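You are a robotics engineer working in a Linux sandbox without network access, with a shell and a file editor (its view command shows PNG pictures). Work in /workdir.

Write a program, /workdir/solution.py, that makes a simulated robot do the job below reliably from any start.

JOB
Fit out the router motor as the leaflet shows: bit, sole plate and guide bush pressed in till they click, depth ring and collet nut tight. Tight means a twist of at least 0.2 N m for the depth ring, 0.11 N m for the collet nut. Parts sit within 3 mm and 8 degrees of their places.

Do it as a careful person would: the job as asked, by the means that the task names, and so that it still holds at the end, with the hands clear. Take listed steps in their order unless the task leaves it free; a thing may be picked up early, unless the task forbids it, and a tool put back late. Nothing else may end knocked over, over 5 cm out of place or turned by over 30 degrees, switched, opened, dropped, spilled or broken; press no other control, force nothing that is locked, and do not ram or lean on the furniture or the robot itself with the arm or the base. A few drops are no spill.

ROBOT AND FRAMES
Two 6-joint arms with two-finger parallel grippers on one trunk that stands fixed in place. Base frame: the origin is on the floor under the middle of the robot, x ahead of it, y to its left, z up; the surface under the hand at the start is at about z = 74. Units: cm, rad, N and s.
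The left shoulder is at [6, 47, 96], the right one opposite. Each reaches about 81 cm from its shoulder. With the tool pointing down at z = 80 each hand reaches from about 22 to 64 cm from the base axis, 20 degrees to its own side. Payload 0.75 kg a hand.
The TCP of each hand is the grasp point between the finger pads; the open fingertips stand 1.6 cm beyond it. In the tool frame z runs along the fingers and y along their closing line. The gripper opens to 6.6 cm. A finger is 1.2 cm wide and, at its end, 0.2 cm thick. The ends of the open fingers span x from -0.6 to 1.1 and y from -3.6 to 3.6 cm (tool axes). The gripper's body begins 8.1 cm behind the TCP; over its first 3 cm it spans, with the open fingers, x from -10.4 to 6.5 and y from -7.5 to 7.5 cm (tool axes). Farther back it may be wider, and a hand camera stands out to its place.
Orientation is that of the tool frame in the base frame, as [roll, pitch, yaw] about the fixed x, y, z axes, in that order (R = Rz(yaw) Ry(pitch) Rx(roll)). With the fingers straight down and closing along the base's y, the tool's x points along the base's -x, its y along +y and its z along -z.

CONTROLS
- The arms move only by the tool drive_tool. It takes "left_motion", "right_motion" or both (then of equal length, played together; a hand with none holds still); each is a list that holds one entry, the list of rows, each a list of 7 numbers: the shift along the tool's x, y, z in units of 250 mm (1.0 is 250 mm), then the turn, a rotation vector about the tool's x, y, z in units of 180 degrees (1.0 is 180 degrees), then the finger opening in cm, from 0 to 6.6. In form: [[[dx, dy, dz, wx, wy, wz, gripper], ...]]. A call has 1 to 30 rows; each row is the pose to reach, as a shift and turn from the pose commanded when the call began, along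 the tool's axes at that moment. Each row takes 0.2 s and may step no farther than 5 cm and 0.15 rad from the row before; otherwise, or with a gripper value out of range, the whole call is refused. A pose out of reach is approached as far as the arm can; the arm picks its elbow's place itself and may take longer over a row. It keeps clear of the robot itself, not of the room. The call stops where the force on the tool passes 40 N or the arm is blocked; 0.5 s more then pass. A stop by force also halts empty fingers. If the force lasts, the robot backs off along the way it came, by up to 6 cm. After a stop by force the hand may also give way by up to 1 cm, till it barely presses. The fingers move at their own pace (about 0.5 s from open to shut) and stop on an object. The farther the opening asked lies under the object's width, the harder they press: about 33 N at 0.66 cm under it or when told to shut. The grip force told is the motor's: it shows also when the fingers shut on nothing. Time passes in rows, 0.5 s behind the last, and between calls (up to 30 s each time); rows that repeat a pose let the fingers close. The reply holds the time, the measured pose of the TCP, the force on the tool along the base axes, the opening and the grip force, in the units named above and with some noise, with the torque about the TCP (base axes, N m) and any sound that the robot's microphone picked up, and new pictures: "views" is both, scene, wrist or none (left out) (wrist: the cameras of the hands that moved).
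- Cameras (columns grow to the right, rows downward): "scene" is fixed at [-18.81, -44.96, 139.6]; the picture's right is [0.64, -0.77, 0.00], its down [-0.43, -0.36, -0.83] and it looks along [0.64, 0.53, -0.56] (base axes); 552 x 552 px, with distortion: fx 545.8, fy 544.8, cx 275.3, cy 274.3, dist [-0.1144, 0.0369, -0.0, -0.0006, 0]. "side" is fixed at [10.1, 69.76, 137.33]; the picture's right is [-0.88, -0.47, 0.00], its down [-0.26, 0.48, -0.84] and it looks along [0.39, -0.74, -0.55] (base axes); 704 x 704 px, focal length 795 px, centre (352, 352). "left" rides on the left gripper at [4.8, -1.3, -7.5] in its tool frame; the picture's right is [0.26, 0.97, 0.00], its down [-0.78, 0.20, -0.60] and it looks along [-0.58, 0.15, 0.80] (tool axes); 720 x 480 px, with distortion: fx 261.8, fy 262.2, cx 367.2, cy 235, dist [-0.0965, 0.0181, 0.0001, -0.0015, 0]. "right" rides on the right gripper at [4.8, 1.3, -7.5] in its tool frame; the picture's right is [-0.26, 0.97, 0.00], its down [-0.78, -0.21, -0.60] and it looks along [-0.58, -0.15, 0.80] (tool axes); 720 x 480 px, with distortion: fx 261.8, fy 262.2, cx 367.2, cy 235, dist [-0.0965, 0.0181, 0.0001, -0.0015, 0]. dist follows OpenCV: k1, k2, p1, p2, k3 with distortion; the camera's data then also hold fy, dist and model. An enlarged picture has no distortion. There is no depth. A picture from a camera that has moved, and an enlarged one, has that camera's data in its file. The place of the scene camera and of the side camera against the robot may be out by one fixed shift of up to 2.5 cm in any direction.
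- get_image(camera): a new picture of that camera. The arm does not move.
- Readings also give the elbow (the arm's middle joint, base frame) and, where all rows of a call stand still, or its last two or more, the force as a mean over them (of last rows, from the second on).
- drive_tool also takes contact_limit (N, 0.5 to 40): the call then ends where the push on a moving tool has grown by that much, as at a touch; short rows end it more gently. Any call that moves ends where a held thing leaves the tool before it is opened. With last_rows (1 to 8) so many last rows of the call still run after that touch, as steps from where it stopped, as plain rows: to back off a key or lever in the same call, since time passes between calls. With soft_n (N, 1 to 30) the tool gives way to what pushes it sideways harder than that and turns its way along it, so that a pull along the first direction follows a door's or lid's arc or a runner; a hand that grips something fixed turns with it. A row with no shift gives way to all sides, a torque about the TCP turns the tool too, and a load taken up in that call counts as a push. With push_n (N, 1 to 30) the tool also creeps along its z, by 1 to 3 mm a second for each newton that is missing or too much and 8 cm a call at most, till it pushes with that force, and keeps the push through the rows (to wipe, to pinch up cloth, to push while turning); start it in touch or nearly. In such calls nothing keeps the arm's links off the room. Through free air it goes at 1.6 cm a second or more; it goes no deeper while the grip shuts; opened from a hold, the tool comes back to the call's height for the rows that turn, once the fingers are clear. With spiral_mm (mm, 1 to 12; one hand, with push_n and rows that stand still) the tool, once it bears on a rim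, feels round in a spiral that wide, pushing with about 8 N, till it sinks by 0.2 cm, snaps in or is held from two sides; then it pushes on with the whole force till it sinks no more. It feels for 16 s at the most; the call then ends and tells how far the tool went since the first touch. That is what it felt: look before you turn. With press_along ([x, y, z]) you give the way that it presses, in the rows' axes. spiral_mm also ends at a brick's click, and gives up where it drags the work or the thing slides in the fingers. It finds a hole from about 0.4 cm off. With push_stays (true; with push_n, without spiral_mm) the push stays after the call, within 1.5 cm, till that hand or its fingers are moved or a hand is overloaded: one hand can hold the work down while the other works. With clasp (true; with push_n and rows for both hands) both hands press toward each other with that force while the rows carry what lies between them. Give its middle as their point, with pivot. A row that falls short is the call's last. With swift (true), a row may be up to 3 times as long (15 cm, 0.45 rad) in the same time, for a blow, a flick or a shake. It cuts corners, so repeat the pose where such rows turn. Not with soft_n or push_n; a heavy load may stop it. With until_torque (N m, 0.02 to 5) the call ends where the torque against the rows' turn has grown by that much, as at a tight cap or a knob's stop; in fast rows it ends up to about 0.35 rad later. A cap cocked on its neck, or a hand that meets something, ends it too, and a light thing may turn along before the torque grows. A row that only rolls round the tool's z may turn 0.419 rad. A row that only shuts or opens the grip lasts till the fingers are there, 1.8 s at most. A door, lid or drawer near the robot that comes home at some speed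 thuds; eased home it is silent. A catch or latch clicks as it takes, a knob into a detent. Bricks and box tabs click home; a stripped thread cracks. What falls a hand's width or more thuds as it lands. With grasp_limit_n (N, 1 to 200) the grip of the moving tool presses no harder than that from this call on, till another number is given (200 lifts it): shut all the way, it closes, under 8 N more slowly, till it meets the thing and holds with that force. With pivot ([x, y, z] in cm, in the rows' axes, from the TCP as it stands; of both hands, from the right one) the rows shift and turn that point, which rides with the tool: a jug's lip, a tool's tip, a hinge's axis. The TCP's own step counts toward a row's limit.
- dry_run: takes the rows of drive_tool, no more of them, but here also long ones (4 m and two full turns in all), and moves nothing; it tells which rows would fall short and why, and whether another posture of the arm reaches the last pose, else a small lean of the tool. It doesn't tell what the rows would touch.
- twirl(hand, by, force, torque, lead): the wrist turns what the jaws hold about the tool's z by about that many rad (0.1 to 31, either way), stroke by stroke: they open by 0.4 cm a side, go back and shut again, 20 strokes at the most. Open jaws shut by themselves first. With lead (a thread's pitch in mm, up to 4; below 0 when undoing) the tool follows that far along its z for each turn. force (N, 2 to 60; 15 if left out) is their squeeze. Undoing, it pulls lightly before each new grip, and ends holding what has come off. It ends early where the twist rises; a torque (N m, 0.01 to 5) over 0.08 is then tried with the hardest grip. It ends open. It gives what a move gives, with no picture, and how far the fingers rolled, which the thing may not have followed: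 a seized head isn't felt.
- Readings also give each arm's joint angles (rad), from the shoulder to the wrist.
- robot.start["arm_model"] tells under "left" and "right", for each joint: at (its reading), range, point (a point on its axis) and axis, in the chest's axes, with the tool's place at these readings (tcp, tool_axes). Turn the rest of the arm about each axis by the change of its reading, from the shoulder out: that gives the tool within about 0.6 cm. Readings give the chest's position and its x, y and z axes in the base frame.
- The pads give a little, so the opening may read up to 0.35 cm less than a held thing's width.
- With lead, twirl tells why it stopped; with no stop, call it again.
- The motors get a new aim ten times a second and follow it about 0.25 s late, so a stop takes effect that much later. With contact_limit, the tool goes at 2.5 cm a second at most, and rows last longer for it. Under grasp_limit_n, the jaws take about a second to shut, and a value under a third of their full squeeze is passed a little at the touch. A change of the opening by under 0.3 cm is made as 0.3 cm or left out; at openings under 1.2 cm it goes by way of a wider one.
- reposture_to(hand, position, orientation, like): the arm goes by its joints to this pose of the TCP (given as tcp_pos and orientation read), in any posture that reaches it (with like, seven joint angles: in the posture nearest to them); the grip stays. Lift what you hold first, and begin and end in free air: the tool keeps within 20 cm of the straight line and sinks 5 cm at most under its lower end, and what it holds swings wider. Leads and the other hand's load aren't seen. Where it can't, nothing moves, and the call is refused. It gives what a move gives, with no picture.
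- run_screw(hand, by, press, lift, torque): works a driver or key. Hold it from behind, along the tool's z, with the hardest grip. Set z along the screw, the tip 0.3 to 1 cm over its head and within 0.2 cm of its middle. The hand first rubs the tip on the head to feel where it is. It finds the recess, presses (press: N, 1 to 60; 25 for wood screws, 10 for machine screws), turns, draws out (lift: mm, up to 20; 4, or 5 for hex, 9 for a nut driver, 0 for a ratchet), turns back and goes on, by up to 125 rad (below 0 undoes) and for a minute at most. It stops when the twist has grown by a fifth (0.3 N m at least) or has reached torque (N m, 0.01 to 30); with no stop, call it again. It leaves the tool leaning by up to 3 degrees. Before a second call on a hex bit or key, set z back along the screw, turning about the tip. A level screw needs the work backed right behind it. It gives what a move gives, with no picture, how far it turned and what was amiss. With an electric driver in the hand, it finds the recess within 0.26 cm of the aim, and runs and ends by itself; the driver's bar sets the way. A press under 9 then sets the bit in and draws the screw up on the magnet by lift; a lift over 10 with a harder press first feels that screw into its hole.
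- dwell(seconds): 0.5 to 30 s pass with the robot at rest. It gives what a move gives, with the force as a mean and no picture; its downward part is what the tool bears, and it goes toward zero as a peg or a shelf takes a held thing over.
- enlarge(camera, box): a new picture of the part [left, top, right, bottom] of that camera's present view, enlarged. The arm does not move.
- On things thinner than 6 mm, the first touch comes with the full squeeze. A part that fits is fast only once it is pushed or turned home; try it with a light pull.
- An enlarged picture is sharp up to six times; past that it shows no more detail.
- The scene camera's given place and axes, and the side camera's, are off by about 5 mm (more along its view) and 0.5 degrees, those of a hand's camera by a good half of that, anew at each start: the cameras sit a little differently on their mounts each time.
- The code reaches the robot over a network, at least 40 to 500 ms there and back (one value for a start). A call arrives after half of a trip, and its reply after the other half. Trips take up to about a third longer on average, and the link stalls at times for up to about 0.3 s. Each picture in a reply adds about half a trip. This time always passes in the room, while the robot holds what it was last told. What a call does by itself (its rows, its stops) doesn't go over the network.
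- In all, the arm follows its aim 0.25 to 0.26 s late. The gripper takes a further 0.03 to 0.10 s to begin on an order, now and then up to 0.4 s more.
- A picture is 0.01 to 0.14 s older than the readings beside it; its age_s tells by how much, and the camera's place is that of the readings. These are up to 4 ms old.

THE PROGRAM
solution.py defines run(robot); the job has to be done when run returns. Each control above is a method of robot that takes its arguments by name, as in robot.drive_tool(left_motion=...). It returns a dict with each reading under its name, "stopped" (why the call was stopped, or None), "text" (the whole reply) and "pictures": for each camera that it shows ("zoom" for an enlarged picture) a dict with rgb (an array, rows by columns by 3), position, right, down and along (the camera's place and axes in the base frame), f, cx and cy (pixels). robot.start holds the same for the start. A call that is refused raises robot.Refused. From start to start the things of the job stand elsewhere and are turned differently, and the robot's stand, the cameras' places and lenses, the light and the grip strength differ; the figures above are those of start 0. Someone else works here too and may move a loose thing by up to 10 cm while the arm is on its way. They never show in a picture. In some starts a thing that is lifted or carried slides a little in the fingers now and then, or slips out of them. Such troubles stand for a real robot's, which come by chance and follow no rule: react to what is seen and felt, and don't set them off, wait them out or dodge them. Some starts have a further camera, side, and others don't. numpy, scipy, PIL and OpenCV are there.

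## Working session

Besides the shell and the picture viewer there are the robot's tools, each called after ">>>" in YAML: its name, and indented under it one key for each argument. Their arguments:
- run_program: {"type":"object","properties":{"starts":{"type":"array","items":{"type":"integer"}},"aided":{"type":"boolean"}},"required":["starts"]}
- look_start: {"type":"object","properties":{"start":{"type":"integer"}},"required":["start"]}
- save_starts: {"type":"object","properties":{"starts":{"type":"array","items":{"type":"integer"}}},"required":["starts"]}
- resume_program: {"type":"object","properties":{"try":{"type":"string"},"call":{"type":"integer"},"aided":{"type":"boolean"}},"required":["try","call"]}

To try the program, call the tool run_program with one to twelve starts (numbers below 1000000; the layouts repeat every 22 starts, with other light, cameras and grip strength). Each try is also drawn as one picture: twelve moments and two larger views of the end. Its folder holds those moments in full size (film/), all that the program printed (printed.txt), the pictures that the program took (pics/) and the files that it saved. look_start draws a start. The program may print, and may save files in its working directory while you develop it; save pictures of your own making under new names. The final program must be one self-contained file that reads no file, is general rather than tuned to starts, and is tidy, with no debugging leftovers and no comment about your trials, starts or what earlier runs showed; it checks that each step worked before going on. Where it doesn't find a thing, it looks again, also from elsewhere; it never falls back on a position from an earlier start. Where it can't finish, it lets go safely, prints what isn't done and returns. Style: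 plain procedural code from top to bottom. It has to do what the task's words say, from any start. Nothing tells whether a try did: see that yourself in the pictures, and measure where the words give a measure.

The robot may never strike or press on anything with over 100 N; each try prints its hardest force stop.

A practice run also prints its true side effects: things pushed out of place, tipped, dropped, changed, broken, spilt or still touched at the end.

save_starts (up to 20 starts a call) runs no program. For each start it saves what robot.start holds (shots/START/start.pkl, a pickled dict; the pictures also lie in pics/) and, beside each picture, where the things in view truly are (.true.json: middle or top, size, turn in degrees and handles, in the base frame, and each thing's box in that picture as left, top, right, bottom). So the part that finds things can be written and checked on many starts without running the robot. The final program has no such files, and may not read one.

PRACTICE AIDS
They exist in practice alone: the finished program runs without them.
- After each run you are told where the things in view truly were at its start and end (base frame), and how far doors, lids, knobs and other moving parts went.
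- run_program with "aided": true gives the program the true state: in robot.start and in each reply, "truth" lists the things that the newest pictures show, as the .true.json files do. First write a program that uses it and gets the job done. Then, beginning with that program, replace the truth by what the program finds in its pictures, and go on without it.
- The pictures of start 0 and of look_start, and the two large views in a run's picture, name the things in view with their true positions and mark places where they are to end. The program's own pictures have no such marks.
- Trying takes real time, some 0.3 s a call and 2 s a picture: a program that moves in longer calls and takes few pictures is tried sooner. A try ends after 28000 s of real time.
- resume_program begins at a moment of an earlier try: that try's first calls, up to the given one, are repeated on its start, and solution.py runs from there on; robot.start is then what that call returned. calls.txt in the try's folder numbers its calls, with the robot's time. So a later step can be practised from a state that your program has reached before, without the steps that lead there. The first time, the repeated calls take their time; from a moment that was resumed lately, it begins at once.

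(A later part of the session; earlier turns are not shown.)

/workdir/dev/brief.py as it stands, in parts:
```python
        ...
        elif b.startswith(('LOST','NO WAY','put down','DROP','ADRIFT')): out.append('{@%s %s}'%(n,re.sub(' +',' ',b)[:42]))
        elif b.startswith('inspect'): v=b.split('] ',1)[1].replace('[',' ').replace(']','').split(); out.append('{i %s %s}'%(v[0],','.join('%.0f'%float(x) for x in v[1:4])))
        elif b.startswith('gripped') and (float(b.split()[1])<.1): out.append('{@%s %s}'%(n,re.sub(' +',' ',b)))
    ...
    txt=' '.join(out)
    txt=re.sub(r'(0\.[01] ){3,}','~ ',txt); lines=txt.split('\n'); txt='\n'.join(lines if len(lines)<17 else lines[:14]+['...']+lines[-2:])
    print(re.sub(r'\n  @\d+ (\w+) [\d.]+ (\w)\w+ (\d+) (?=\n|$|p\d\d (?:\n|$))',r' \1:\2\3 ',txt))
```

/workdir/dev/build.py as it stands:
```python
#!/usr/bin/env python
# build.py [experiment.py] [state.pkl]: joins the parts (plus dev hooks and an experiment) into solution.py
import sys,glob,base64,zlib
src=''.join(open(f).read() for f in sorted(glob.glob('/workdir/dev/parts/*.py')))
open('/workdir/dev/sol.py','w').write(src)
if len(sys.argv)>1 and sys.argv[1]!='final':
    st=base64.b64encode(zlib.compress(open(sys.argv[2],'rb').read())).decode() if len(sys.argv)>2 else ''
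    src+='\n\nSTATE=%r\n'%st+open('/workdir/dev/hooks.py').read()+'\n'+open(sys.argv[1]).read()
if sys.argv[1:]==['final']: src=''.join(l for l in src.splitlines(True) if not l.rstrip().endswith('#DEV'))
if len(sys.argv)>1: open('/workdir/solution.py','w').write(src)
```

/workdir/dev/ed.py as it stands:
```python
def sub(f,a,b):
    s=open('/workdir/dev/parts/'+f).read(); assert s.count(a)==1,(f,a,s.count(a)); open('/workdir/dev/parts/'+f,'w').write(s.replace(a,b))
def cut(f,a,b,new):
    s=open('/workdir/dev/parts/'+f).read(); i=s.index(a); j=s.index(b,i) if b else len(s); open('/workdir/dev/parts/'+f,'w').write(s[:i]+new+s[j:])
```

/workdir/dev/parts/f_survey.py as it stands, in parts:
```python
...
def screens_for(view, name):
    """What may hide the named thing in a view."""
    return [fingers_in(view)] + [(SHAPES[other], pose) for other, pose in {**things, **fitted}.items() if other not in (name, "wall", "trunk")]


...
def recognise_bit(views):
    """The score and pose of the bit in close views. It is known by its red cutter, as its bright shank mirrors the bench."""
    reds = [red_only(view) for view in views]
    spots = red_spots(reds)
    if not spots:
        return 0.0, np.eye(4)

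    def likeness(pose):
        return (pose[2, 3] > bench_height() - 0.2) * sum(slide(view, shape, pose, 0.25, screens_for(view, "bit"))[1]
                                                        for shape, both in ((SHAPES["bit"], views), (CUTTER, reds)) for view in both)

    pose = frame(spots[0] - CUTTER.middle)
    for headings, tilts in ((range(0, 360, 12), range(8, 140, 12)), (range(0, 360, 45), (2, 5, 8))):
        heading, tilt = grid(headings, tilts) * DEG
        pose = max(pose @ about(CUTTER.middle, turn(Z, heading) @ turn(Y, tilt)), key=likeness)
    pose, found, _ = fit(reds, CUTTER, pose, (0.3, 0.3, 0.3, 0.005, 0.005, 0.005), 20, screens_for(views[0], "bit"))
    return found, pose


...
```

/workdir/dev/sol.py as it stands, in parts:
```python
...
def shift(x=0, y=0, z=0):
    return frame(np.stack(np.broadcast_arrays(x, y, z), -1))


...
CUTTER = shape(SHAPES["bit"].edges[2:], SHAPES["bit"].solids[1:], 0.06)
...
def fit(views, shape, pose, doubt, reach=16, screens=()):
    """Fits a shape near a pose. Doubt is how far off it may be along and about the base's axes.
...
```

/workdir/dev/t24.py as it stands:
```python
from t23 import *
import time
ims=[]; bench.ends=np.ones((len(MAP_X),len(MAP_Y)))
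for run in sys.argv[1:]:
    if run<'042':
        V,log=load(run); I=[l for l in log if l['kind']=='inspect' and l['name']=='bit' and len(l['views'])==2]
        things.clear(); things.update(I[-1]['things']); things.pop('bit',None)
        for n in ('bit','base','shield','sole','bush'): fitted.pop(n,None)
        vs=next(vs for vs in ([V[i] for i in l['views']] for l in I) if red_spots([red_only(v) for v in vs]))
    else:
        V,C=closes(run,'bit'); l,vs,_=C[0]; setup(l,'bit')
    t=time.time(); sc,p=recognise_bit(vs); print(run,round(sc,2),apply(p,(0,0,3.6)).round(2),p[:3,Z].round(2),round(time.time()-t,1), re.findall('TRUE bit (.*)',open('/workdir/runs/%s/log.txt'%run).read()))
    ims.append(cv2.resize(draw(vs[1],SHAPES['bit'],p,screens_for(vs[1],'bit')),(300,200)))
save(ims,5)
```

View /workdir/tmp/a.png

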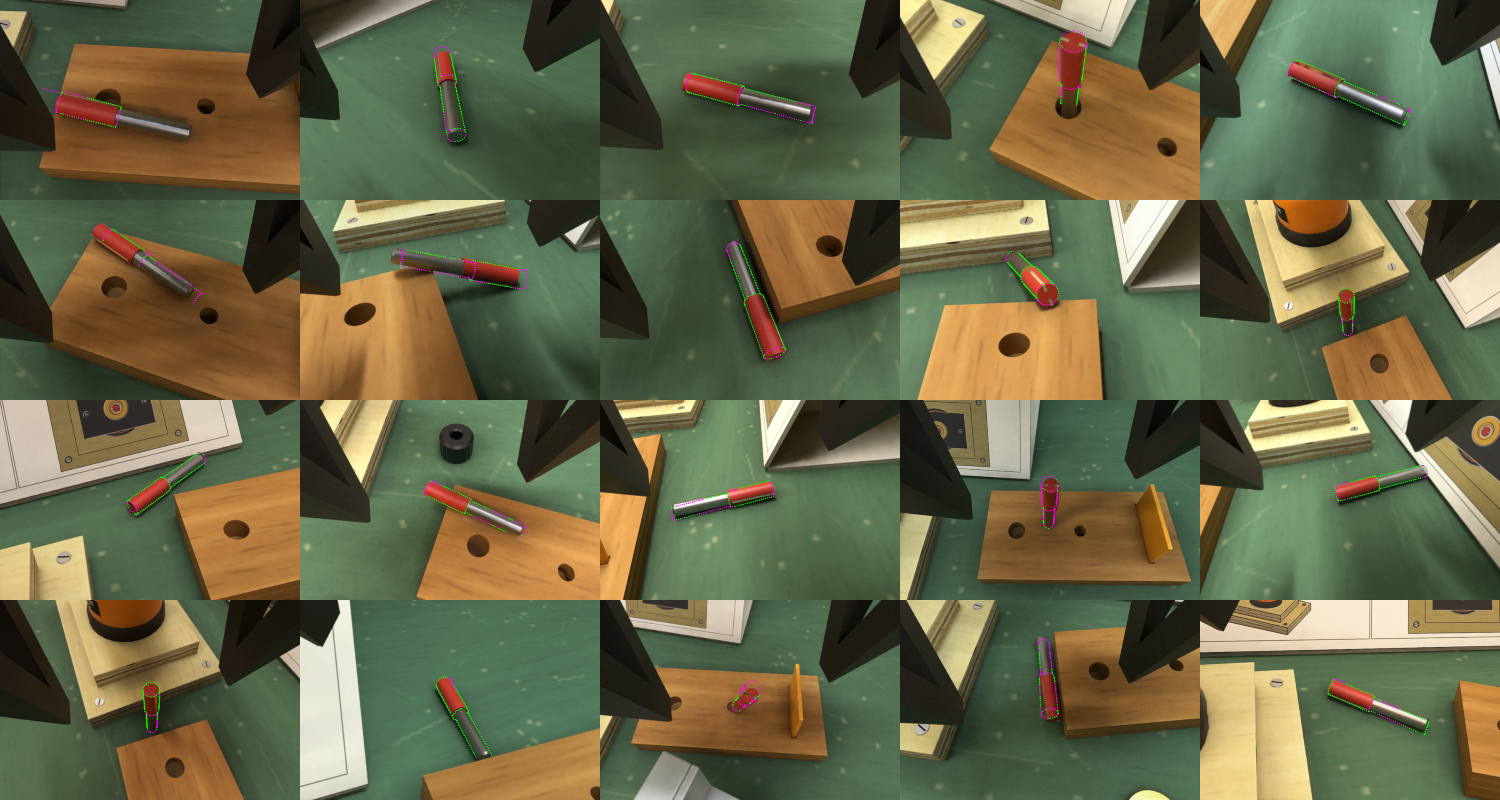

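```bash
cd /workdir/dev; python - <<'E'
from ed import *
sub('f_survey.py','''(range(0, 360, 45), (2, 5, 8))):''','''(range(0, 360, 45), (0, 3, 6, 10, 15, 180))):''')
sub('f_survey.py','''    pose, found, _ = fit(reds, CUTTER, pose, (0.3, 0.3, 0.3, 0.005, 0.005, 0.005), 20, screens_for(views[0], "bit"))
''','''        fits = [fit(reds, CUTTER, pose @ shift(z=along), (0.4, 0.4, 0.4, 0.005, 0.005, 0.005), 24, screens_for(views[0], "bit")) for along in (-0.6, 0, 0.6)]
        pose, found, _ = max(fits, key=lambda result: result[1])
''')
E
python build.py; timeout 560 python t24.py 040_start{44,45,46,48,49,54,56,59} 041_start73 042_start{88,89,90,91,92,93,94,95,96,97,98}
```

```text
040_start44 0.59 [ 46.48 -15.21  76.16] [0.1  0.96 0.24] 4.3 []
040_start45 0.73 [ 64.37 -21.84  74.25] [0.61 0.79 0.04] 4.8 []
040_start46 0.82 [ 48.25 -15.83  74.3 ] [ 0.3   0.94 -0.14] 4.9 []
040_start48 0.75 [ 45.18 -16.1   78.2 ] [-0.02  0.03  1.  ] 5.5 []
040_start49 0.77 [ 53.75 -15.65  74.38] [-0.93  0.37  0.  ] 4.9 []
040_start54 0.76 [ 52.79 -17.49  75.79] [ 0.67  0.74 -0.03] 4.1 []
040_start56 0.58 [ 58.76 -10.29  75.42] [ 0.91 -0.04 -0.4 ] 4.9 []
040_start59 0.78 [43.91 -7.67 74.8 ] [-0.31  0.94 -0.14] 4.9 []
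041_start73 0.8 [57.1  -2.18 75.5 ] [ 0.25 -0.91  0.34] 4.7 []
042_start88 0.62 [ 46.65 -10.96  77.43] [0.   0.03 1.  ] 4.5 ['([46.5, -11.1, 77.2], -70.0)']
042_start89 0.73 [56.52 -4.11 74.4 ] [-0.5   0.87  0.02] 4.0 ['([57.4, -4.9, 74.5], 29.0)']
042_start90 0.77 [ 41.17 -15.77  76.05] [0.3  0.94 0.12] 4.2 ['([40.7, -16.7, 76.3], -20.0)']
042_start91 0.63 [ 58.33 -20.74  74.38] [0.98 0.21 0.02] 4.2 ['([57.7, -20.6, 74.5], -78.0)']
042_start92 0.75 [ 45.4  -18.66  79.6 ] [-0.    0.03  1.  ] 4.0 ['([45.4, -18.6, 79.0], -90.0)']
042_start93 0.71 [57.64 -9.25 74.5 ] [-0.99 -0.13  0.04] 4.2 ['([57.9, -9.0, 74.5], -81.0)']
042_start94 0.64 [ 45.8  -11.22  77.53] [0.02 0.03 1.  ] 4.2 ['([46.0, -10.8, 77.2], -78.0)']
042_start95 0.7 [63.64 -9.04 74.62] [ 0.99 -0.13  0.04] 4.2 ['([63.9, -9.2, 74.5], -97.0)']
042_start96 0.78 [44.41 -9.86 78.16] [-0.26 -0.29  0.92] 4.1 ['([44.0, -9.4, 78.2], -93.0)']
042_start97 0.82 [ 42.74 -13.67  74.73] [-0.96 -0.28  0.1 ] 4.1 ['([42.6, -13.9, 74.5], -73.0)']
042_start98 0.72 [56.06 -9.   74.36] [0.57 0.82 0.09] 4.2 ['([56.2, -9.0, 74.5], -36.0)']
```

```bash
cd /workdir/dev; cat full.py; python build.py full.py; python -m py_compile ../solution.py && echo ok; rm -f /workdir/runs/04[0-2]*/pics/*.png
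```

```text
def experiment(robot): _run(robot)
ok
```

>>> run_program:
  starts: [100,101,102,103,104,105,106,107,108,109,120,121]

```text
start 100: the program ran to its end; ended at 1831 s after 1264 calls; force stops 0; side effects: none; picture: runs/043_start100/film.png
truly, at the start (base frame, cm): collet middle [48.7, -15.0, 75.3], turned -153.0 degrees; router base middle [42.8, 24.6, 78.8], turned 24.0 degrees; chip shield middle [55.8, -22.2, 76.9], turned 5.0 degrees; depth ring middle [46.2, 13.0, 74.7], turned 113.0 degrees; collet nut middle [46.7, 5.2, 75.1], turned 171.0 degrees; template bit middle [55.4, -17.2, 77.6], turned -85.0 degrees; sole plate middle [59.6, 27.2, 75.8], turned -109.0 degrees; guide bush middle [56.7, -33.5, 74.7], turned -82.0 degrees; collet block middle [55.4, -17.2, 74.9], turned -85.0 degrees
truly, at the end (base frame, cm): collet middle [57.4, 4.0, 90.1], turned -61.0 degrees; router base middle [57.5, 4.0, 88.7], turned -90.0 degrees; chip shield middle [55.1, 3.9, 90.5], turned 91.0 degrees; depth ring middle [57.5, 4.0, 83.2], turned 63.0 degrees; collet nut middle [57.5, 4.0, 90.7], turned 152.0 degrees; template bit middle [57.5, 4.0, 92.0], turned -32.0 degrees; sole plate middle [57.5, 4.0, 93.4], turned 91.0 degrees; guide bush middle [57.5, 4.0, 94.0], turned -120.0 degrees; collet block middle [55.3, -17.3, 74.9], turned -85.0 degrees; sole rest middle [59.6, 27.2, 74.7], turned -109.0 degrees
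The router is fitted out.

start 101: the program ran to its end; ended at 1401 s after 1055 calls; force stops 0; side effects: none; picture: runs/043_start101/film.png
truly, at the start (base frame, cm): collet middle [52.3, 12.9, 75.3], turned -55.0 degrees; router base middle [43.4, 20.1, 78.8], turned -21.0 degrees; chip shield middle [52.7, -24.6, 76.9], turned 4.0 degrees; depth ring middle [55.2, 36.1, 74.7], turned 11.0 degrees; collet nut middle [36.8, 5.0, 75.1], turned 156.0 degrees; template bit middle [52.3, -19.6, 77.6], turned -86.0 degrees; sole plate middle [58.8, 22.4, 75.8], turned -60.0 degrees; guide bush middle [37.9, -21.0, 74.7], turned -3.0 degrees; sole rest middle [58.8, 22.4, 74.7], turned -60.0 degrees; collet block middle [52.3, -19.6, 74.9], turned -86.0 degrees
truly, at the end (base frame, cm): collet middle [52.5, 4.0, 90.1], turned 38.0 degrees; router base middle [52.5, 4.0, 88.7], turned -89.0 degrees; chip shield middle [50.0, 4.0, 90.5], turned 91.0 degrees; depth ring middle [52.5, 4.0, 83.2], turned 1.0 degrees; collet nut middle [52.5, 4.0, 90.7], turned 128.0 degrees; template bit middle [52.5, 3.9, 92.0], turned -130.0 degrees; sole plate middle [52.5, 4.0, 93.4], turned -89.0 degrees; guide bush middle [52.5, 4.0, 94.0], turned -58.0 degrees; collet block middle [52.3, -19.7, 74.9], turned -86.0 degrees; sole rest middle [58.8, 22.4, 74.7], turned -60.0 degrees
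The router is fitted out.

start 102: the program ran to its end; ended at 1461 s after 997 calls; force stops 0; side effects: none; picture: runs/043_start102/film.png
truly, at the start (base frame, cm): collet middle [35.2, -6.8, 75.3], turned 59.0 degrees; router base middle [34.5, 17.6, 78.8], turned -104.0 degrees; chip shield middle [47.6, -22.7, 76.9], turned 26.0 degrees; depth ring middle [30.4, 28.8, 74.7], turned 107.0 degrees; collet nut middle [28.8, 3.0, 75.1], turned -142.0 degrees; template bit middle [45.4, -18.2, 77.6], turned -64.0 degrees; sole plate middle [43.9, 32.0, 75.8], turned -55.0 degrees; guide bush middle [32.7, -16.2, 74.7], turned -141.0 degrees; collet block middle [45.4, -18.2, 74.9], turned -64.0 degrees; sole rest middle [43.9, 32.0, 74.7], turned -55.0 degrees
truly, at the end (base frame, cm): collet middle [47.5, 4.0, 90.1], turned 147.0 degrees; router base middle [47.5, 4.0, 88.7], turned -90.0 degrees; chip shield middle [45.1, 4.0, 90.5], turned 90.0 degrees; depth ring middle [47.5, 4.0, 83.2], turned -174.0 degrees; collet nut middle [47.5, 4.0, 90.7], turned 127.0 degrees; template bit middle [47.5, 4.0, 92.0], turned -92.0 degrees; sole plate middle [47.5, 4.0, 93.4], turned 91.0 degrees; guide bush middle [47.5, 4.0, 94.0], turned -121.0 degrees; sole rest middle [43.9, 32.1, 74.7], turned -54.0 degrees; collet block middle [45.6, -18.4, 74.9], turned -64.0 degrees
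The router is fitted out.

start 103: the program ran to its end; ended at 1862 s after 1168 calls; force stops 0; side effects: none; picture: runs/043_start103/film.png
truly, at the start (base frame, cm): collet middle [47.6, 21.3, 75.3], turned -10.0 degrees; router base middle [33.5, 45.2, 78.8], turned -139.0 degrees; chip shield middle [43.2, -19.4, 76.9], turned 17.0 degrees; depth ring middle [37.4, 26.7, 74.7], turned -124.0 degrees; collet nut middle [49.5, 25.5, 75.1], turned -55.0 degrees; template bit middle [41.7, -14.6, 77.6], turned -73.0 degrees; sole plate middle [49.6, 38.5, 75.8], turned -123.0 degrees; guide bush middle [30.5, -8.0, 74.7], turned 112.0 degrees; collet block middle [41.7, -14.6, 74.9], turned -73.0 degrees; leaflet middle [63.5, 8.5, 87.3], turned -92.0 degrees
truly, at the end (base frame, cm): collet middle [42.5, 9.0, 90.1], turned 78.0 degrees; router base middle [42.5, 9.0, 88.7], turned -89.0 degrees; chip shield middle [40.1, 8.9, 90.5], turned 91.0 degrees; depth ring middle [42.5, 9.0, 83.2], turned -81.0 degrees; collet nut middle [42.5, 9.0, 90.7], turned 12.0 degrees; template bit middle [42.5, 9.0, 92.0], turned -110.0 degrees; sole plate middle [42.5, 9.0, 93.4], turned 92.0 degrees; guide bush middle [42.5, 9.0, 94.0], turned -118.0 degrees; sole rest middle [49.6, 38.5, 74.7], turned -123.0 degrees; collet block middle [41.8, -14.6, 74.9], turned -74.0 degrees; scrap tray middle [44.0, -59.5, 75.2], turned -90.0 degrees
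truly, parts that move: door lever turns from 0 (shut) to 40 (open) degrees: -0 at the start, -0 to -0 on the way, -0 at the end
The router is fitted out.

start 104: the program ran to its end; ended at 1392 s after 1083 calls; force stops 0; side effects: none; picture: runs/043_start104/film.png
truly, at the start (base frame, cm): collet middle [33.6, -17.7, 75.3], turned -76.0 degrees; router base middle [32.4, 0.4, 78.8], turned 20.0 degrees; chip shield middle [50.5, -24.4, 76.9], turned -1.0 degrees; depth ring middle [39.7, 17.4, 74.7], turned 118.0 degrees; collet nut middle [29.5, -11.9, 75.1], turned -9.0 degrees; template bit middle [50.6, -19.3, 77.6], turned -91.0 degrees; sole plate middle [49.5, 19.2, 75.8], turned -100.0 degrees; guide bush middle [41.0, -17.3, 74.7], turned -146.0 degrees; sole rest middle [49.5, 19.2, 74.7], turned -100.0 degrees; collet block middle [50.6, -19.3, 74.9], turned -91.0 degrees
truly, at the end (base frame, cm): collet middle [47.5, -1.0, 90.1], turned -161.0 degrees; router base middle [47.5, -1.0, 88.7], turned -90.0 degrees; chip shield middle [45.1, -1.0, 90.5], turned 90.0 degrees; depth ring middle [47.5, -1.0, 83.2], turned 158.0 degrees; collet nut middle [47.5, -1.0, 90.7], turned -92.0 degrees; template bit middle [47.5, -1.0, 92.0], turned -42.0 degrees; sole plate middle [47.5, -1.0, 93.4], turned -91.0 degrees; guide bush middle [47.5, -1.0, 94.0], turned -120.0 degrees; sole rest middle [49.5, 19.2, 74.7], turned -100.0 degrees; collet block middle [50.5, -19.3, 74.9], turned -91.0 degrees
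truly, parts that move: door lever turns from 0 (shut) to 40 (open) degrees: -0 at the start, -0 to -0 on the way, -0 at the end
The router is fitted out.

start 105: the program ran to its end; ended at 1450 s after 1078 calls; force stops 0; side effects: none; picture: runs/043_start105/film.png
truly, at the start (base frame, cm): collet middle [46.3, 15.8, 75.3], turned 8.0 degrees; router base middle [33.4, -0.4, 78.8], turned 46.0 degrees; chip shield middle [49.1, -25.2, 76.9], turned 20.0 degrees; depth ring middle [41.6, 22.1, 74.7], turned -90.0 degrees; collet nut middle [40.7, -36.4, 75.1], turned -33.0 degrees; template bit middle [47.4, -20.5, 77.6], turned -70.0 degrees; sole plate middle [54.1, 25.1, 75.8], turned -89.0 degrees; guide bush middle [33.7, -30.1, 74.7], turned 70.0 degrees; collet block middle [47.4, -20.5, 74.9], turned -70.0 degrees; sole rest middle [54.1, 25.1, 74.7], turned -89.0 degrees; leaflet middle [65.9, -2.9, 87.3], turned -89.0 degrees
truly, at the end (base frame, cm): collet middle [47.5, -1.0, 90.1], turned 28.0 degrees; router base middle [47.5, -1.0, 88.7], turned -90.0 degrees; chip shield middle [45.0, -1.0, 90.5], turned 90.0 degrees; depth ring middle [47.5, -1.0, 83.2], turned -140.0 degrees; collet nut middle [47.5, -1.0, 90.7], turned -23.0 degrees; template bit middle [47.5, -1.0, 92.0], turned -114.0 degrees; sole plate middle [47.5, -1.0, 93.4], turned -90.0 degrees; guide bush middle [47.5, -1.0, 94.0], turned 10.0 degrees; collet block middle [47.3, -20.6, 74.9], turned -70.0 degrees; sole rest middle [54.1, 25.1, 74.7], turned -89.0 degrees
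truly, parts that move: door lever turns from 0 (shut) to 40 (open) degrees: -0 at the start, -0 to -0 on the way, -0 at the end
The router is fitted out.

start 106: the program ran to its end; ended at 2001 s after 1262 calls; force stops 0; side effects: none; picture: runs/043_start106/film.png
truly, at the start (base frame, cm): collet middle [29.3, -4.2, 75.3], turned -59.0 degrees; router base middle [52.2, 21.1, 78.8], turned 98.0 degrees; chip shield middle [51.5, -18.5, 76.9], turned -2.0 degrees; depth ring middle [35.2, 19.0, 74.7], turned -69.0 degrees; collet nut middle [37.4, -5.2, 75.1], turned -131.0 degrees; template bit middle [51.7, -13.5, 77.6], turned -92.0 degrees; sole plate middle [36.7, 29.8, 75.8], turned -71.0 degrees; guide bush middle [32.3, 3.9, 74.7], turned 145.0 degrees; collet block middle [51.7, -13.5, 74.9], turned -92.0 degrees; sole rest middle [36.7, 29.8, 74.7], turned -71.0 degrees; leaflet middle [68.0, 1.4, 87.3], turned -89.0 degrees
truly, at the end (base frame, cm): collet middle [47.5, 4.0, 90.1], turned -7.0 degrees; router base middle [47.6, 4.0, 88.7], turned -89.0 degrees; chip shield middle [45.1, 4.0, 90.5], turned 92.0 degrees; depth ring middle [47.5, 4.0, 83.2], turned -14.0 degrees; collet nut middle [47.5, 4.0, 90.7], turned -114.0 degrees; template bit middle [47.5, 4.0, 92.0], turned -38.0 degrees; sole plate middle [47.6, 4.0, 93.4], turned -89.0 degrees; guide bush middle [47.6, 4.0, 94.0], turned 66.0 degrees; sole rest middle [36.7, 29.8, 74.7], turned -71.0 degrees; collet block middle [51.7, -13.5, 74.9], turned -92.0 degrees
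truly, parts that move: door lever turns from 0 (shut) to 40 (open) degrees: -0 at the start, -0 to -0 on the way, -0 at the end
The router is fitted out.

start 107: the program ran to its end; ended at 2325 s after 1301 calls; force stops 0; side effects: none; picture: runs/043_start107/film.png
truly, at the start (base frame, cm): collet middle [32.1, -22.9, 75.3], turned 15.0 degrees; router base middle [38.3, 20.6, 78.8], turned -102.0 degrees; chip shield middle [51.7, -32.4, 76.9], turned 8.0 degrees; depth ring middle [32.3, -11.1, 74.7], turned -160.0 degrees; collet nut middle [36.7, 8.6, 75.1], turned 33.0 degrees; template bit middle [51.0, -27.5, 77.6], turned -82.0 degrees; sole plate middle [58.6, 25.4, 75.8], turned -89.0 degrees; guide bush middle [35.5, 3.0, 74.7], turned 74.0 degrees; collet block middle [51.0, -27.5, 74.9], turned -82.0 degrees; leaflet middle [69.1, -11.0, 87.3], turned -89.0 degrees
truly, at the end (base frame, cm): collet middle [47.5, -6.0, 90.1], turned -45.0 degrees; router base middle [47.6, -6.0, 88.7], turned -91.0 degrees; chip shield middle [45.1, -5.9, 90.5], turned 89.0 degrees; depth ring middle [47.5, -6.0, 83.2], turned -107.0 degrees; collet nut middle [47.5, -6.0, 90.7], turned -153.0 degrees; template bit middle [47.5, -6.0, 92.0], turned -144.0 degrees; sole plate middle [47.6, -6.0, 93.4], turned -91.0 degrees; guide bush middle [47.6, -6.0, 94.0], turned 108.0 degrees; collet block middle [50.6, -27.7, 74.9], turned -81.0 degrees; sole rest middle [58.6, 25.4, 74.7], turned -89.0 degrees
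truly, parts that move: door lever turns from 0 (shut) to 40 (open) degrees: -0 at the start, -0 to -0 on the way, -0 at the end
The router is fitted out.

start 108: the program ran to its end; ended at 1360 s after 1008 calls; force stops 0; side effects: none; picture: runs/043_start108/film.png
truly, at the start (base frame, cm): collet middle [74.2, -30.8, 75.3], turned 79.0 degrees; router base middle [47.0, 14.9, 78.8], turned -57.0 degrees; chip shield middle [53.3, -24.5, 76.9], turned -4.0 degrees; depth ring middle [41.4, -6.7, 74.7], turned -17.0 degrees; collet nut middle [34.9, -6.4, 75.1], turned -93.0 degrees; template bit middle [53.7, -19.5, 77.6], turned -94.0 degrees; sole plate middle [54.9, 27.2, 75.8], turned -115.0 degrees; guide bush middle [48.4, -32.1, 74.7], turned -168.0 degrees; collet block middle [53.7, -19.5, 74.9], turned -94.0 degrees
truly, at the end (base frame, cm): collet middle [52.5, -1.0, 90.1], turned 98.0 degrees; router base middle [52.5, -1.0, 88.7], turned -89.0 degrees; chip shield middle [50.0, -1.1, 90.5], turned 91.0 degrees; depth ring middle [52.5, -1.0, 83.2], turned -7.0 degrees; collet nut middle [52.5, -1.0, 90.7], turned -43.0 degrees; template bit middle [52.5, -1.0, 92.0], turned -59.0 degrees; sole plate middle [52.5, -1.0, 93.4], turned -89.0 degrees; guide bush middle [52.5, -1.0, 94.0], turned -79.0 degrees; sole rest middle [54.9, 27.2, 74.7], turned -115.0 degrees; collet block middle [53.5, -19.5, 74.9], turned -94.0 degrees
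The router is fitted out.

start 109: the program ran to its end; ended at 1380 s after 1047 calls; force stops 0; side effects: none; picture: runs/043_start109/film.png
truly, at the start (base frame, cm): collet middle [34.7, -32.1, 75.3], turned -49.0 degrees; router base middle [41.9, 16.4, 78.8], turned 114.0 degrees; chip shield middle [53.6, -34.0, 76.9], turned 1.0 degrees; depth ring middle [39.5, 5.0, 74.7], turned -65.0 degrees; collet nut middle [36.6, -27.8, 75.1], turned 54.0 degrees; template bit middle [53.5, -29.0, 77.6], turned -89.0 degrees; sole plate middle [52.6, 15.6, 75.8], turned -98.0 degrees; guide bush middle [42.3, -8.1, 74.7], turned 25.0 degrees; collet block middle [53.5, -29.0, 74.9], turned -89.0 degrees; sole rest middle [52.6, 15.6, 74.7], turned -98.0 degrees
truly, at the end (base frame, cm): collet middle [52.5, -6.0, 90.1], turned -129.0 degrees; router base middle [52.5, -6.0, 88.7], turned -90.0 degrees; chip shield middle [50.0, -6.1, 90.5], turned 89.0 degrees; depth ring middle [52.5, -6.0, 83.2], turned -145.0 degrees; collet nut middle [52.5, -6.0, 90.7], turned -26.0 degrees; template bit middle [52.5, -6.0, 92.0], turned -112.0 degrees; sole plate middle [52.5, -6.0, 93.4], turned -91.0 degrees; guide bush middle [52.5, -6.0, 94.0], turned 31.0 degrees; collet block middle [53.5, -29.3, 74.9], turned -89.0 degrees; sole rest middle [52.6, 15.6, 74.7], turned -98.0 degrees
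The router is fitted out.

start 120: the program ran to its end; ended at 1483 s after 1174 calls; force stops 0; side effects: none; picture: runs/043_start120/film.png
truly, at the start (base frame, cm): collet middle [38.2, 9.2, 75.3], turned 19.0 degrees; router base middle [37.0, -0.4, 78.8], turned -61.0 degrees; chip shield middle [48.8, -24.8, 76.9], turned -21.0 degrees; depth ring middle [41.2, 18.4, 74.7], turned -178.0 degrees; collet nut middle [50.6, 15.7, 75.1], turned 24.0 degrees; template bit middle [50.6, -20.1, 77.6], turned -111.0 degrees; sole plate middle [46.9, 30.3, 75.8], turned -109.0 degrees; guide bush middle [40.3, -14.2, 74.7], turned -138.0 degrees; sole rest middle [46.9, 30.3, 74.7], turned -109.0 degrees; collet block middle [50.6, -20.1, 74.9], turned -111.0 degrees
truly, at the end (base frame, cm): collet middle [52.6, 4.0, 90.1], turned 55.0 degrees; router base middle [52.5, 4.0, 88.7], turned -89.0 degrees; chip shield middle [50.0, 4.0, 90.5], turned 91.0 degrees; depth ring middle [52.5, 4.0, 83.2], turned -154.0 degrees; collet nut middle [52.5, 4.0, 90.7], turned 120.0 degrees; template bit middle [52.5, 4.0, 92.0], turned -160.0 degrees; sole plate middle [52.5, 4.0, 93.4], turned -89.0 degrees; guide bush middle [52.5, 4.0, 94.0], turned 161.0 degrees; sole rest middle [46.9, 30.3, 74.7], turned -109.0 degrees; collet block middle [50.5, -20.1, 74.9], turned -110.0 degrees
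The router is fitted out.

start 121: the program ran to its end; ended at 1547 s after 1098 calls; force stops 0; side effects: none; picture: runs/043_start121/film.png
truly, at the start (base frame, cm): collet middle [38.0, -8.1, 75.3], turned -58.0 degrees; router base middle [36.8, -16.6, 78.8], turned -46.0 degrees; chip shield middle [50.8, -26.2, 76.9], turned 1.0 degrees; depth ring middle [41.0, 13.4, 74.7], turned 62.0 degrees; collet nut middle [33.3, -7.4, 75.1], turned 92.0 degrees; template bit middle [50.7, -21.2, 77.6], turned -89.0 degrees; sole plate middle [51.7, 25.1, 75.8], turned -75.0 degrees; guide bush middle [39.2, -28.8, 74.7], turned 57.0 degrees; collet block middle [50.7, -21.2, 74.9], turned -89.0 degrees; sole rest middle [51.7, 25.1, 74.7], turned -75.0 degrees; leaflet middle [68.3, 3.5, 87.3], turned -93.0 degrees
truly, at the end (base frame, cm): collet middle [47.5, -1.0, 90.1], turned -47.0 degrees; router base middle [47.5, -1.0, 88.7], turned -90.0 degrees; chip shield middle [45.0, -1.0, 90.5], turned 89.0 degrees; depth ring middle [47.5, -1.0, 83.2], turned 28.0 degrees; collet nut middle [47.5, -1.0, 90.7], turned 150.0 degrees; template bit middle [47.5, -1.0, 92.0], turned -118.0 degrees; sole plate middle [47.5, -1.0, 93.4], turned -90.0 degrees; guide bush middle [47.5, -1.0, 94.0], turned 157.0 degrees; sole rest middle [51.7, 25.1, 74.7], turned -75.0 degrees; collet block middle [50.6, -21.2, 74.9], turned -88.0 degrees
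The router is fitted out.
```

```bash
cd /workdir/dev; cp -r parts parts_043; sed -i "s/elif b.startswith('inspect'): v=b.split('\] ',1)\[1\]/elif b.startswith('inspect'): v=b.split('] ',1)[1]/; s/len(lines)<17 else lines\[:14\]/len(lines)<22 else lines[:18]/" brief.py; python brief.py 043 | cut -c1-330
```

```text
== 100 12 The router is fitted out. [1264 t=1830] end, real 2076 s

  @74 SURVEY 
  @74 ring 0.6 left 45 ~ 0.3 0.7 0.9  collet:r60 
  @364 nut 0.6 left 50 ~ 0.3 0.5 0.5 0.3 
  @691 bit 0.1 right 60 {@734 short 1.09} {@736 load 0.79 slip [-0.09, 0.01, -0.35, 0.3, 0.2, 0.0]} p16 
  @803 base 1.8 left 55 {@820 drive_tool ['stopped in row 5 (left hand): the held thing left the tool; the commanded pose is now the measured one']} {i 0.79 47,19,77} 
  @865 SURVEY 
  @865 base 6.0 left 90 via bench {@881 put down at [ 46.46 11.62 76.77 15.7 -89. } 
  @898 base 3.2 right 45 via bench {@918 put down at [ 42. -18. 73.87 0. 0. -80. ]} {@920 load 0.79 slip [0.35, -0.03, -0.22, -0.5, -3.0, -0.2]}  base:l55  shield:r65 
  @1046 sole 4.7 left 10 via bench {@1062 put down at [ 44. 30. 73.87 0. 0. 160. ]} 
  @1079 sole 1.7 left 55 {@1104 load 0.80 slip [0.08, 0.55, -0.35, -0.4, 0.8, -0.5]} p21 
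  @1171 bush 1.1 right 55 p20
== 101 13 The router is fitted out. [1055 t=1401] end, real 1540 s

  @73 SURVEY 
  @73 ring 0.6 left 40 ~ 1.0 0.7 
  @287 collet 3.2 left 30 {@325 short 0.47} {@348 load 0.77 slip [-0.19, -0.07, 0.0, -1.2, 4.5, 0.1]} 
  @351 nut 0.6 right 50 ~ 0.4 0.3  bit:r50 p12  base:l50 
  @830 shield 0.7 right 50 {@852 load 0.75 slip [-0.03, -0.48, 0.17, -0.0, -0.1, -0.2]}  sole:l50 p24 
  @956 bush 1.2 right 45 p24
== 102 14 The router is fitted out. [997 t=1461] end, real 1608 s

  @73 SURVEY 
  @73 ring 0.9 left 30 ~ 1.3 0.5  collet:l50 
  @330 nut 0.6 right 45 ~ 0.3 0.3 0.3 
  @598 bit 0.0 right 40 {@614 load 0.83 slip [0.57, -0.34, -0.16, -0.8, -4.7, -0.0]} p16  base:l40 
  @728 shield 2.1 right 30 {@750 load 0.82 slip [-0.04, -0.56, 0.13, -3.1, 0.8, 0.5]} 
  @782 sole 1.6 left 35 {@797 drive_tool ['stopped in row 7 (left hand): the held thing left the tool; the commanded pose is now the measured one']} {i 0.76 45,32,75} 
  @843 SURVEY  sole:l35 p21 
  @915 bush 1.0 left 55 p20
== 103 15 The router is fitted out. [1168 t=1862] end, real 2122 s

  @74 SURVEY 
  @74 ring 0.7 left 35 ~ 1.0 1.2  collet:l40 
  @341 nut 0.7 left 40 ~ 0.4 0.3 
  @597 bit 0.0 right 45 {@616 load 0.81 slip [0.47, -0.19, -0.03, -0.8, -4.0, 0.0]} p11 
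  @710 base 1.7 left 35 {@713 look 0.22} {i 0.80 42,42,74} 
  @757 SURVEY  base:l35 
  @818 shield 0.5 right 45 {@882 short 0.89} {@904 short 0.99} 
  @934 sole 1.6 left 35 {@953 drive_tool ['stopped in row 12 (left hand): the held thing left the tool; the commanded pose is now the measured one']} {i 0.80 45,28,74} 
  @998 SURVEY  sole:l35 p20 
  @1075 bush 0.9 left 45 p25
== 104 16 The router is fitted out. [1083 t=1391] end, real 1664 s

  @72 SURVEY 
  @72 ring 0.6 left 35 0.1 0.2 ~ 0.7 0.7  collet:r35 
  @325 nut 0.7 right 35 {@342 drive_tool ['stopped in row 6 (right hand): the held thing left the tool; the commanded pose is now the measured one']} {i 0.81 29,-12,74} 
  @386 SURVEY 
  @386 nut 1.0 right 45 ~ 0.6 0.4 
  @649 bit 0.0 right 45 p0 p16 
  @772 base 0.8 right 50 {@792 load 0.80 slip [-0.16, 0.12, -0.14, -0.0, 2.6, -0.4]}  shield:r35  sole:l45 p21 
  @983 bush 1.0 right 35 p24
== 105 17 The router is fitted out. [1078 t=1450] end, real 1644 s

  @73 SURVEY 
  @73 ring 0.6 left 35 ~ 0.7 0.9 
  @273 collet 1.1 left 45 {@309 short 0.51} {@327 short 0.78} {@329 load 0.80 slip [-0.05, -0.03, 0.0, -0.2, 2.7, 0.0]} 
  @359 nut 0.8 right 35 ~ 0.3 0.3  bit:r35 p10 
  @737 base 3.4 right 35 via bench {@753 put down at [ 34. -20. 73.89 -0. -0. -140.}  base:r40  shield:r30  sole:l45 p28 
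  @991 bush 1.3 right 35 p20
== 106 18 The router is fitted out. [1262 t=2001] end, real 2131 s

  @73 SURVEY 
  @73 ring 0.6 left 35 ~ 0.2 0.7 0.9 
  @283 collet 1.1 left 50 {@324 load 0.84 slip [-0.28, 0.01, -0.05, 0.7, 10.0, 0.0]} 
  @327 nut 0.6 left 45 ~ 0.3 0.4 0.5 
  @606 bit 0.0 right 40 {@622 load 0.76 slip [0.35, -0.11, -0.11, 0.4, -2.4, 0.0]} p17 
  @705 base 3.1 left 45 via bench {@722 put down at [ 38. -18. 73.81 0. 0. 130. ]} 
  @743 base 1.0 right 65 {@768 load 0.79 slip [-0.06, -0.22, -0.72, -0.3, 1.2, 0.3]}  shield:r45 
  @864 sole 1.8 left 35 {@889 load 0.67 slip [-0.02, -0.08, -0.46, -0.4, 0.7, -0.2]} {@905 load 0.49 slip [-0.14, -0.0, -0.08, -0.1, 0.1, 0.3]} {@906 put down at [ 32. -14. 73.81 -0. -0. -150.} 
  @935 sole 0.8 left 35 {@951 drive_tool ['stopped in row 5 (left hand): the held thing left the tool; the commanded pose is now the measured one']} {i 0.80 32,-15,74} 
  @995 SURVEY 
  @995 sole 0.8 left 35 {@1013 load 0.75 slip [-0.1, -0.03, -0.43, 0.6, -0.2, -0.1]} {@1014 drive_tool ['heard: thud', 'stopped in row 6 (left hand): the held thing left the tool; the commanded pose is now the measured } {i 0.79 28,-14,74} 
  @1058 SURVEY  sole:r45 p20 
  @1157 bush 0.9 right 50 {@1181 load 0.74 slip [0.03, -0.15, -0.46, -0.0, -0.8, 0.0]} p20
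== 107 19 The router is fitted out. [1301 t=2325] end, real 2495 s

  @74 SURVEY 
  @74 ring 0.6 left 50 -1.0 ~ 1.1 1.0 
  @295 collet 1.3 right 35 {@332 load 0.74 slip [-0.04, 0.03, -0.1, 0.2, 3.8, -0.0]} 
  @335 nut 0.7 right 40 {@354 drive_tool ['heard: thud', 'stopped in row 7 (right hand): the held thing left the tool; the commanded pose is now the measured} {i 0.73 38,17,75} 
  @397 SURVEY 
  @397 nut 0.7 left 55 {@419 drive_tool ['stopped in row 8 (left hand): the held thing left the tool; the commanded pose is now the measured one']} {i 0.72 42,4,75} 
  @463 SURVEY 
  @463 nut 3.2 left 90 via bench {@481 put down at [44.97 13.62 75.08 -7.9 90.5 2} 
  @498 nut 0.6 left 75 {@526 load 0.71 slip [0.07, 0.29, -0.37, 1.5, -2.9, 0.0]} {@567 load 0.81 slip [-0.08, -0.3, 0.42, -0.9, 2.4, -0.1]} ~ 0.6 0.3 
  @806 bit 0.0 right 35 {@822 load 0.77 slip [0.56, 0.09, -0.21, -1.0, -4.2, -0.1]} {@827 load 0.69 slip [-0.37, 0.05, 0.08, 0.4, 1.9, 0.0]} p8 
  @889 base 1.1 left 55 {@908 drive_tool ['stopped in row 7 (left hand): the held thing left the tool; the commanded pose is now the measured one']} {i 0.77 43,19,77} 
  @953 SURVEY 
  @953 base 2.6 left 45 via bench {@970 load 0.33 slip [0.08, 0.62, 0.22, 3.3, 0.1, 0.4]} {@970 put down at [ 38. 12. 73.77 0. 0. -50. ]} {@972 load 0.33 slip [0.17, 0.37, 0.11, -4.6, 1.6, -1.0]} 
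  @987 base 0.6 right 55 {@990 look 0.39} {i 0.77 41,14,74} 
  @1032 SURVEY  base:l60  shield:r20 
  @1142 sole 1.7 left 60 {@1168 load 0.78 slip [0.14, 0.15, -0.45, -1.9, 0.5, 0.2]} p29 
  @1216 bush 0.9 right 45 p29
== 108 20 The router is fitted out. [1008 t=1360] end, real 1499 s

  @73 SURVEY 
  @73 ring 0.6 right 50 ~ 0.8 1.0  collet:r55 
  @357 nut 0.6 left 50 ~ 0.3 0.4 0.4 
  @629 bit 0.0 right 45 p9  base:l65  shield:r50  sole:l50 p23 
  @913 bush 1.0 right 40 p22
== 109 21 The router is fitted out. [1047 t=1380] end, real 1553 s

  @73 SURVEY 
  @73 ring 0.5 right 50 0.1 0.1 -1.0 ~ 0.3 0.9 0.6  collet:r35 
  @351 nut 0.8 right 35 ~ 0.5 0.4 
  @611 bit 0.0 right 35 {@627 load 0.80 slip [0.42, -0.24, -0.0, -0.9, -2.2, -0.0]} p18 
  @702 base 3.1 left 45 via bench {@718 put down at [ 40. -18. 73.77 0. 0. 130. ]}  base:r50  shield:r30 
  @851 sole 2.6 left 60 {@872 load 0.84 slip [0.01, -0.19, -0.77, -10.4, 0.0, 0.3]} {@877 load 0.83 slip [0.08, 0.01, 0.78, 10.1, 0.1, 0.1]} {@908 short 0.29} p25 
  @956 bush 0.9 right 45 p27
== 120 10 The router is fitted out. [1174 t=1483] end, real 1756 s

  @73 SURVEY 
  @73 ring 0.6 left 35 ~ 0.5 0.8 
  @305 collet 1.1 left 40 {@328 load 0.78 slip [-0.25, -0.06, 0.04, 0.3, -2.9, 0.0]} {@351 short 0.50} {@378 load 0.79 slip [0.31, 0.04, 0.83, 2.2, -7.4, 0.2]} {@381 load 0.76 slip [-0.02, -0.09, -0.83, -2.0, -2.1, 0.2]} 
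  @390 nut 0.6 left 45 {@394 look 0.30} {i 0.77 54,24,74} 
  @438 SURVEY 
  @438 nut 0.6 left 45 ~ 0.2 0.5 0.5 
  @725 bit 0.0 right 50 {@744 load 0.79 slip [0.51, -0.03, -0.04, -1.0, -5.2, 0.0]} {@750 load 0.64 slip [-0.07, 0.14, -0.05, 1.2, 3.2, 0.0]} p10  base:r65  shield:r55 
  @923 sole 1.8 left 45 {@947 load 0.73 slip [0.03, -0.13, -0.5, -0.1, 0.7, -0.7]} p19 
  @1007 bush 1.0 right 45 {@1052 short 0.67} {@1076 short 0.73} {@1108 short 0.83} p23
== 121 11 The router is fitted out. [1098 t=1547] end, real 1702 s

  @73 SURVEY 
  @73 ring 0.6 left 40 {@117 short 0.30} ~ -1.0 0.6 0.9 
  @322 collet 1.2 left 35 {@372 load 0.77 slip [-0.09, 0.0, -0.08, -0.5, 3.9, -0.0]} 
  @388 nut 0.6 left 50 0.2 ~ 0.5 0.4 
  @663 bit 0.0 right 35 {@680 load 0.78 slip [0.38, -0.02, 0.02, 0.2, -2.6, 0.0]} p13  base:l50  shield:r35  sole:l45 p22 
  @1000 bush 1.0 right 35 p22
```

```bash
cd /workdir/dev && ls && wc -l parts/* && python build.py final && wc -l /workdir/solution.py && python -m pyflakes /workdir/solution.py 2>&1 | head
```

```text
ba.py
base.py
brief.py
build.py
cam.py
drops.py
ds0.py
ed.py
exp1.py
exp2.py
exp3.py
fit.py
full.py
hooks.py
kin.py
mb.py
models.py
multi.py
off.py
parts
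parts_036
parts_041
parts_043
plot.py
sol.py
t.py
t10.py
t11.py
t12.py
t13.py
t14.py
t15.py
t16.py
t17.py
t18.py
t19.py
t2.py
t20.py
t21.py
t22.py
t23.py
t24.py
t3.py
t4.py
t5.py
t6.py
t7.py
t8.py
t9.py
two.sh
x1.py
x10.py
x11.py
x12.py
x13.py
x14.py
x15.py
x16.py
x17.py
x18.py
x2.py
x3.py
x4.py
x5.py
x6.py
x7.py
x8.py
x9.py
   94 parts/a_geometry.py
  151 parts/b_shapes.py
  329 parts/c_arms.py
  155 parts/d_vision.py
   85 parts/e_calibrate.py
  302 parts/f_survey.py
  173 parts/g_plan.py
  363 parts/h_handle.py
 1652 total
1621 /workdir/solution.py
python3.13: No module named pyflakes
```

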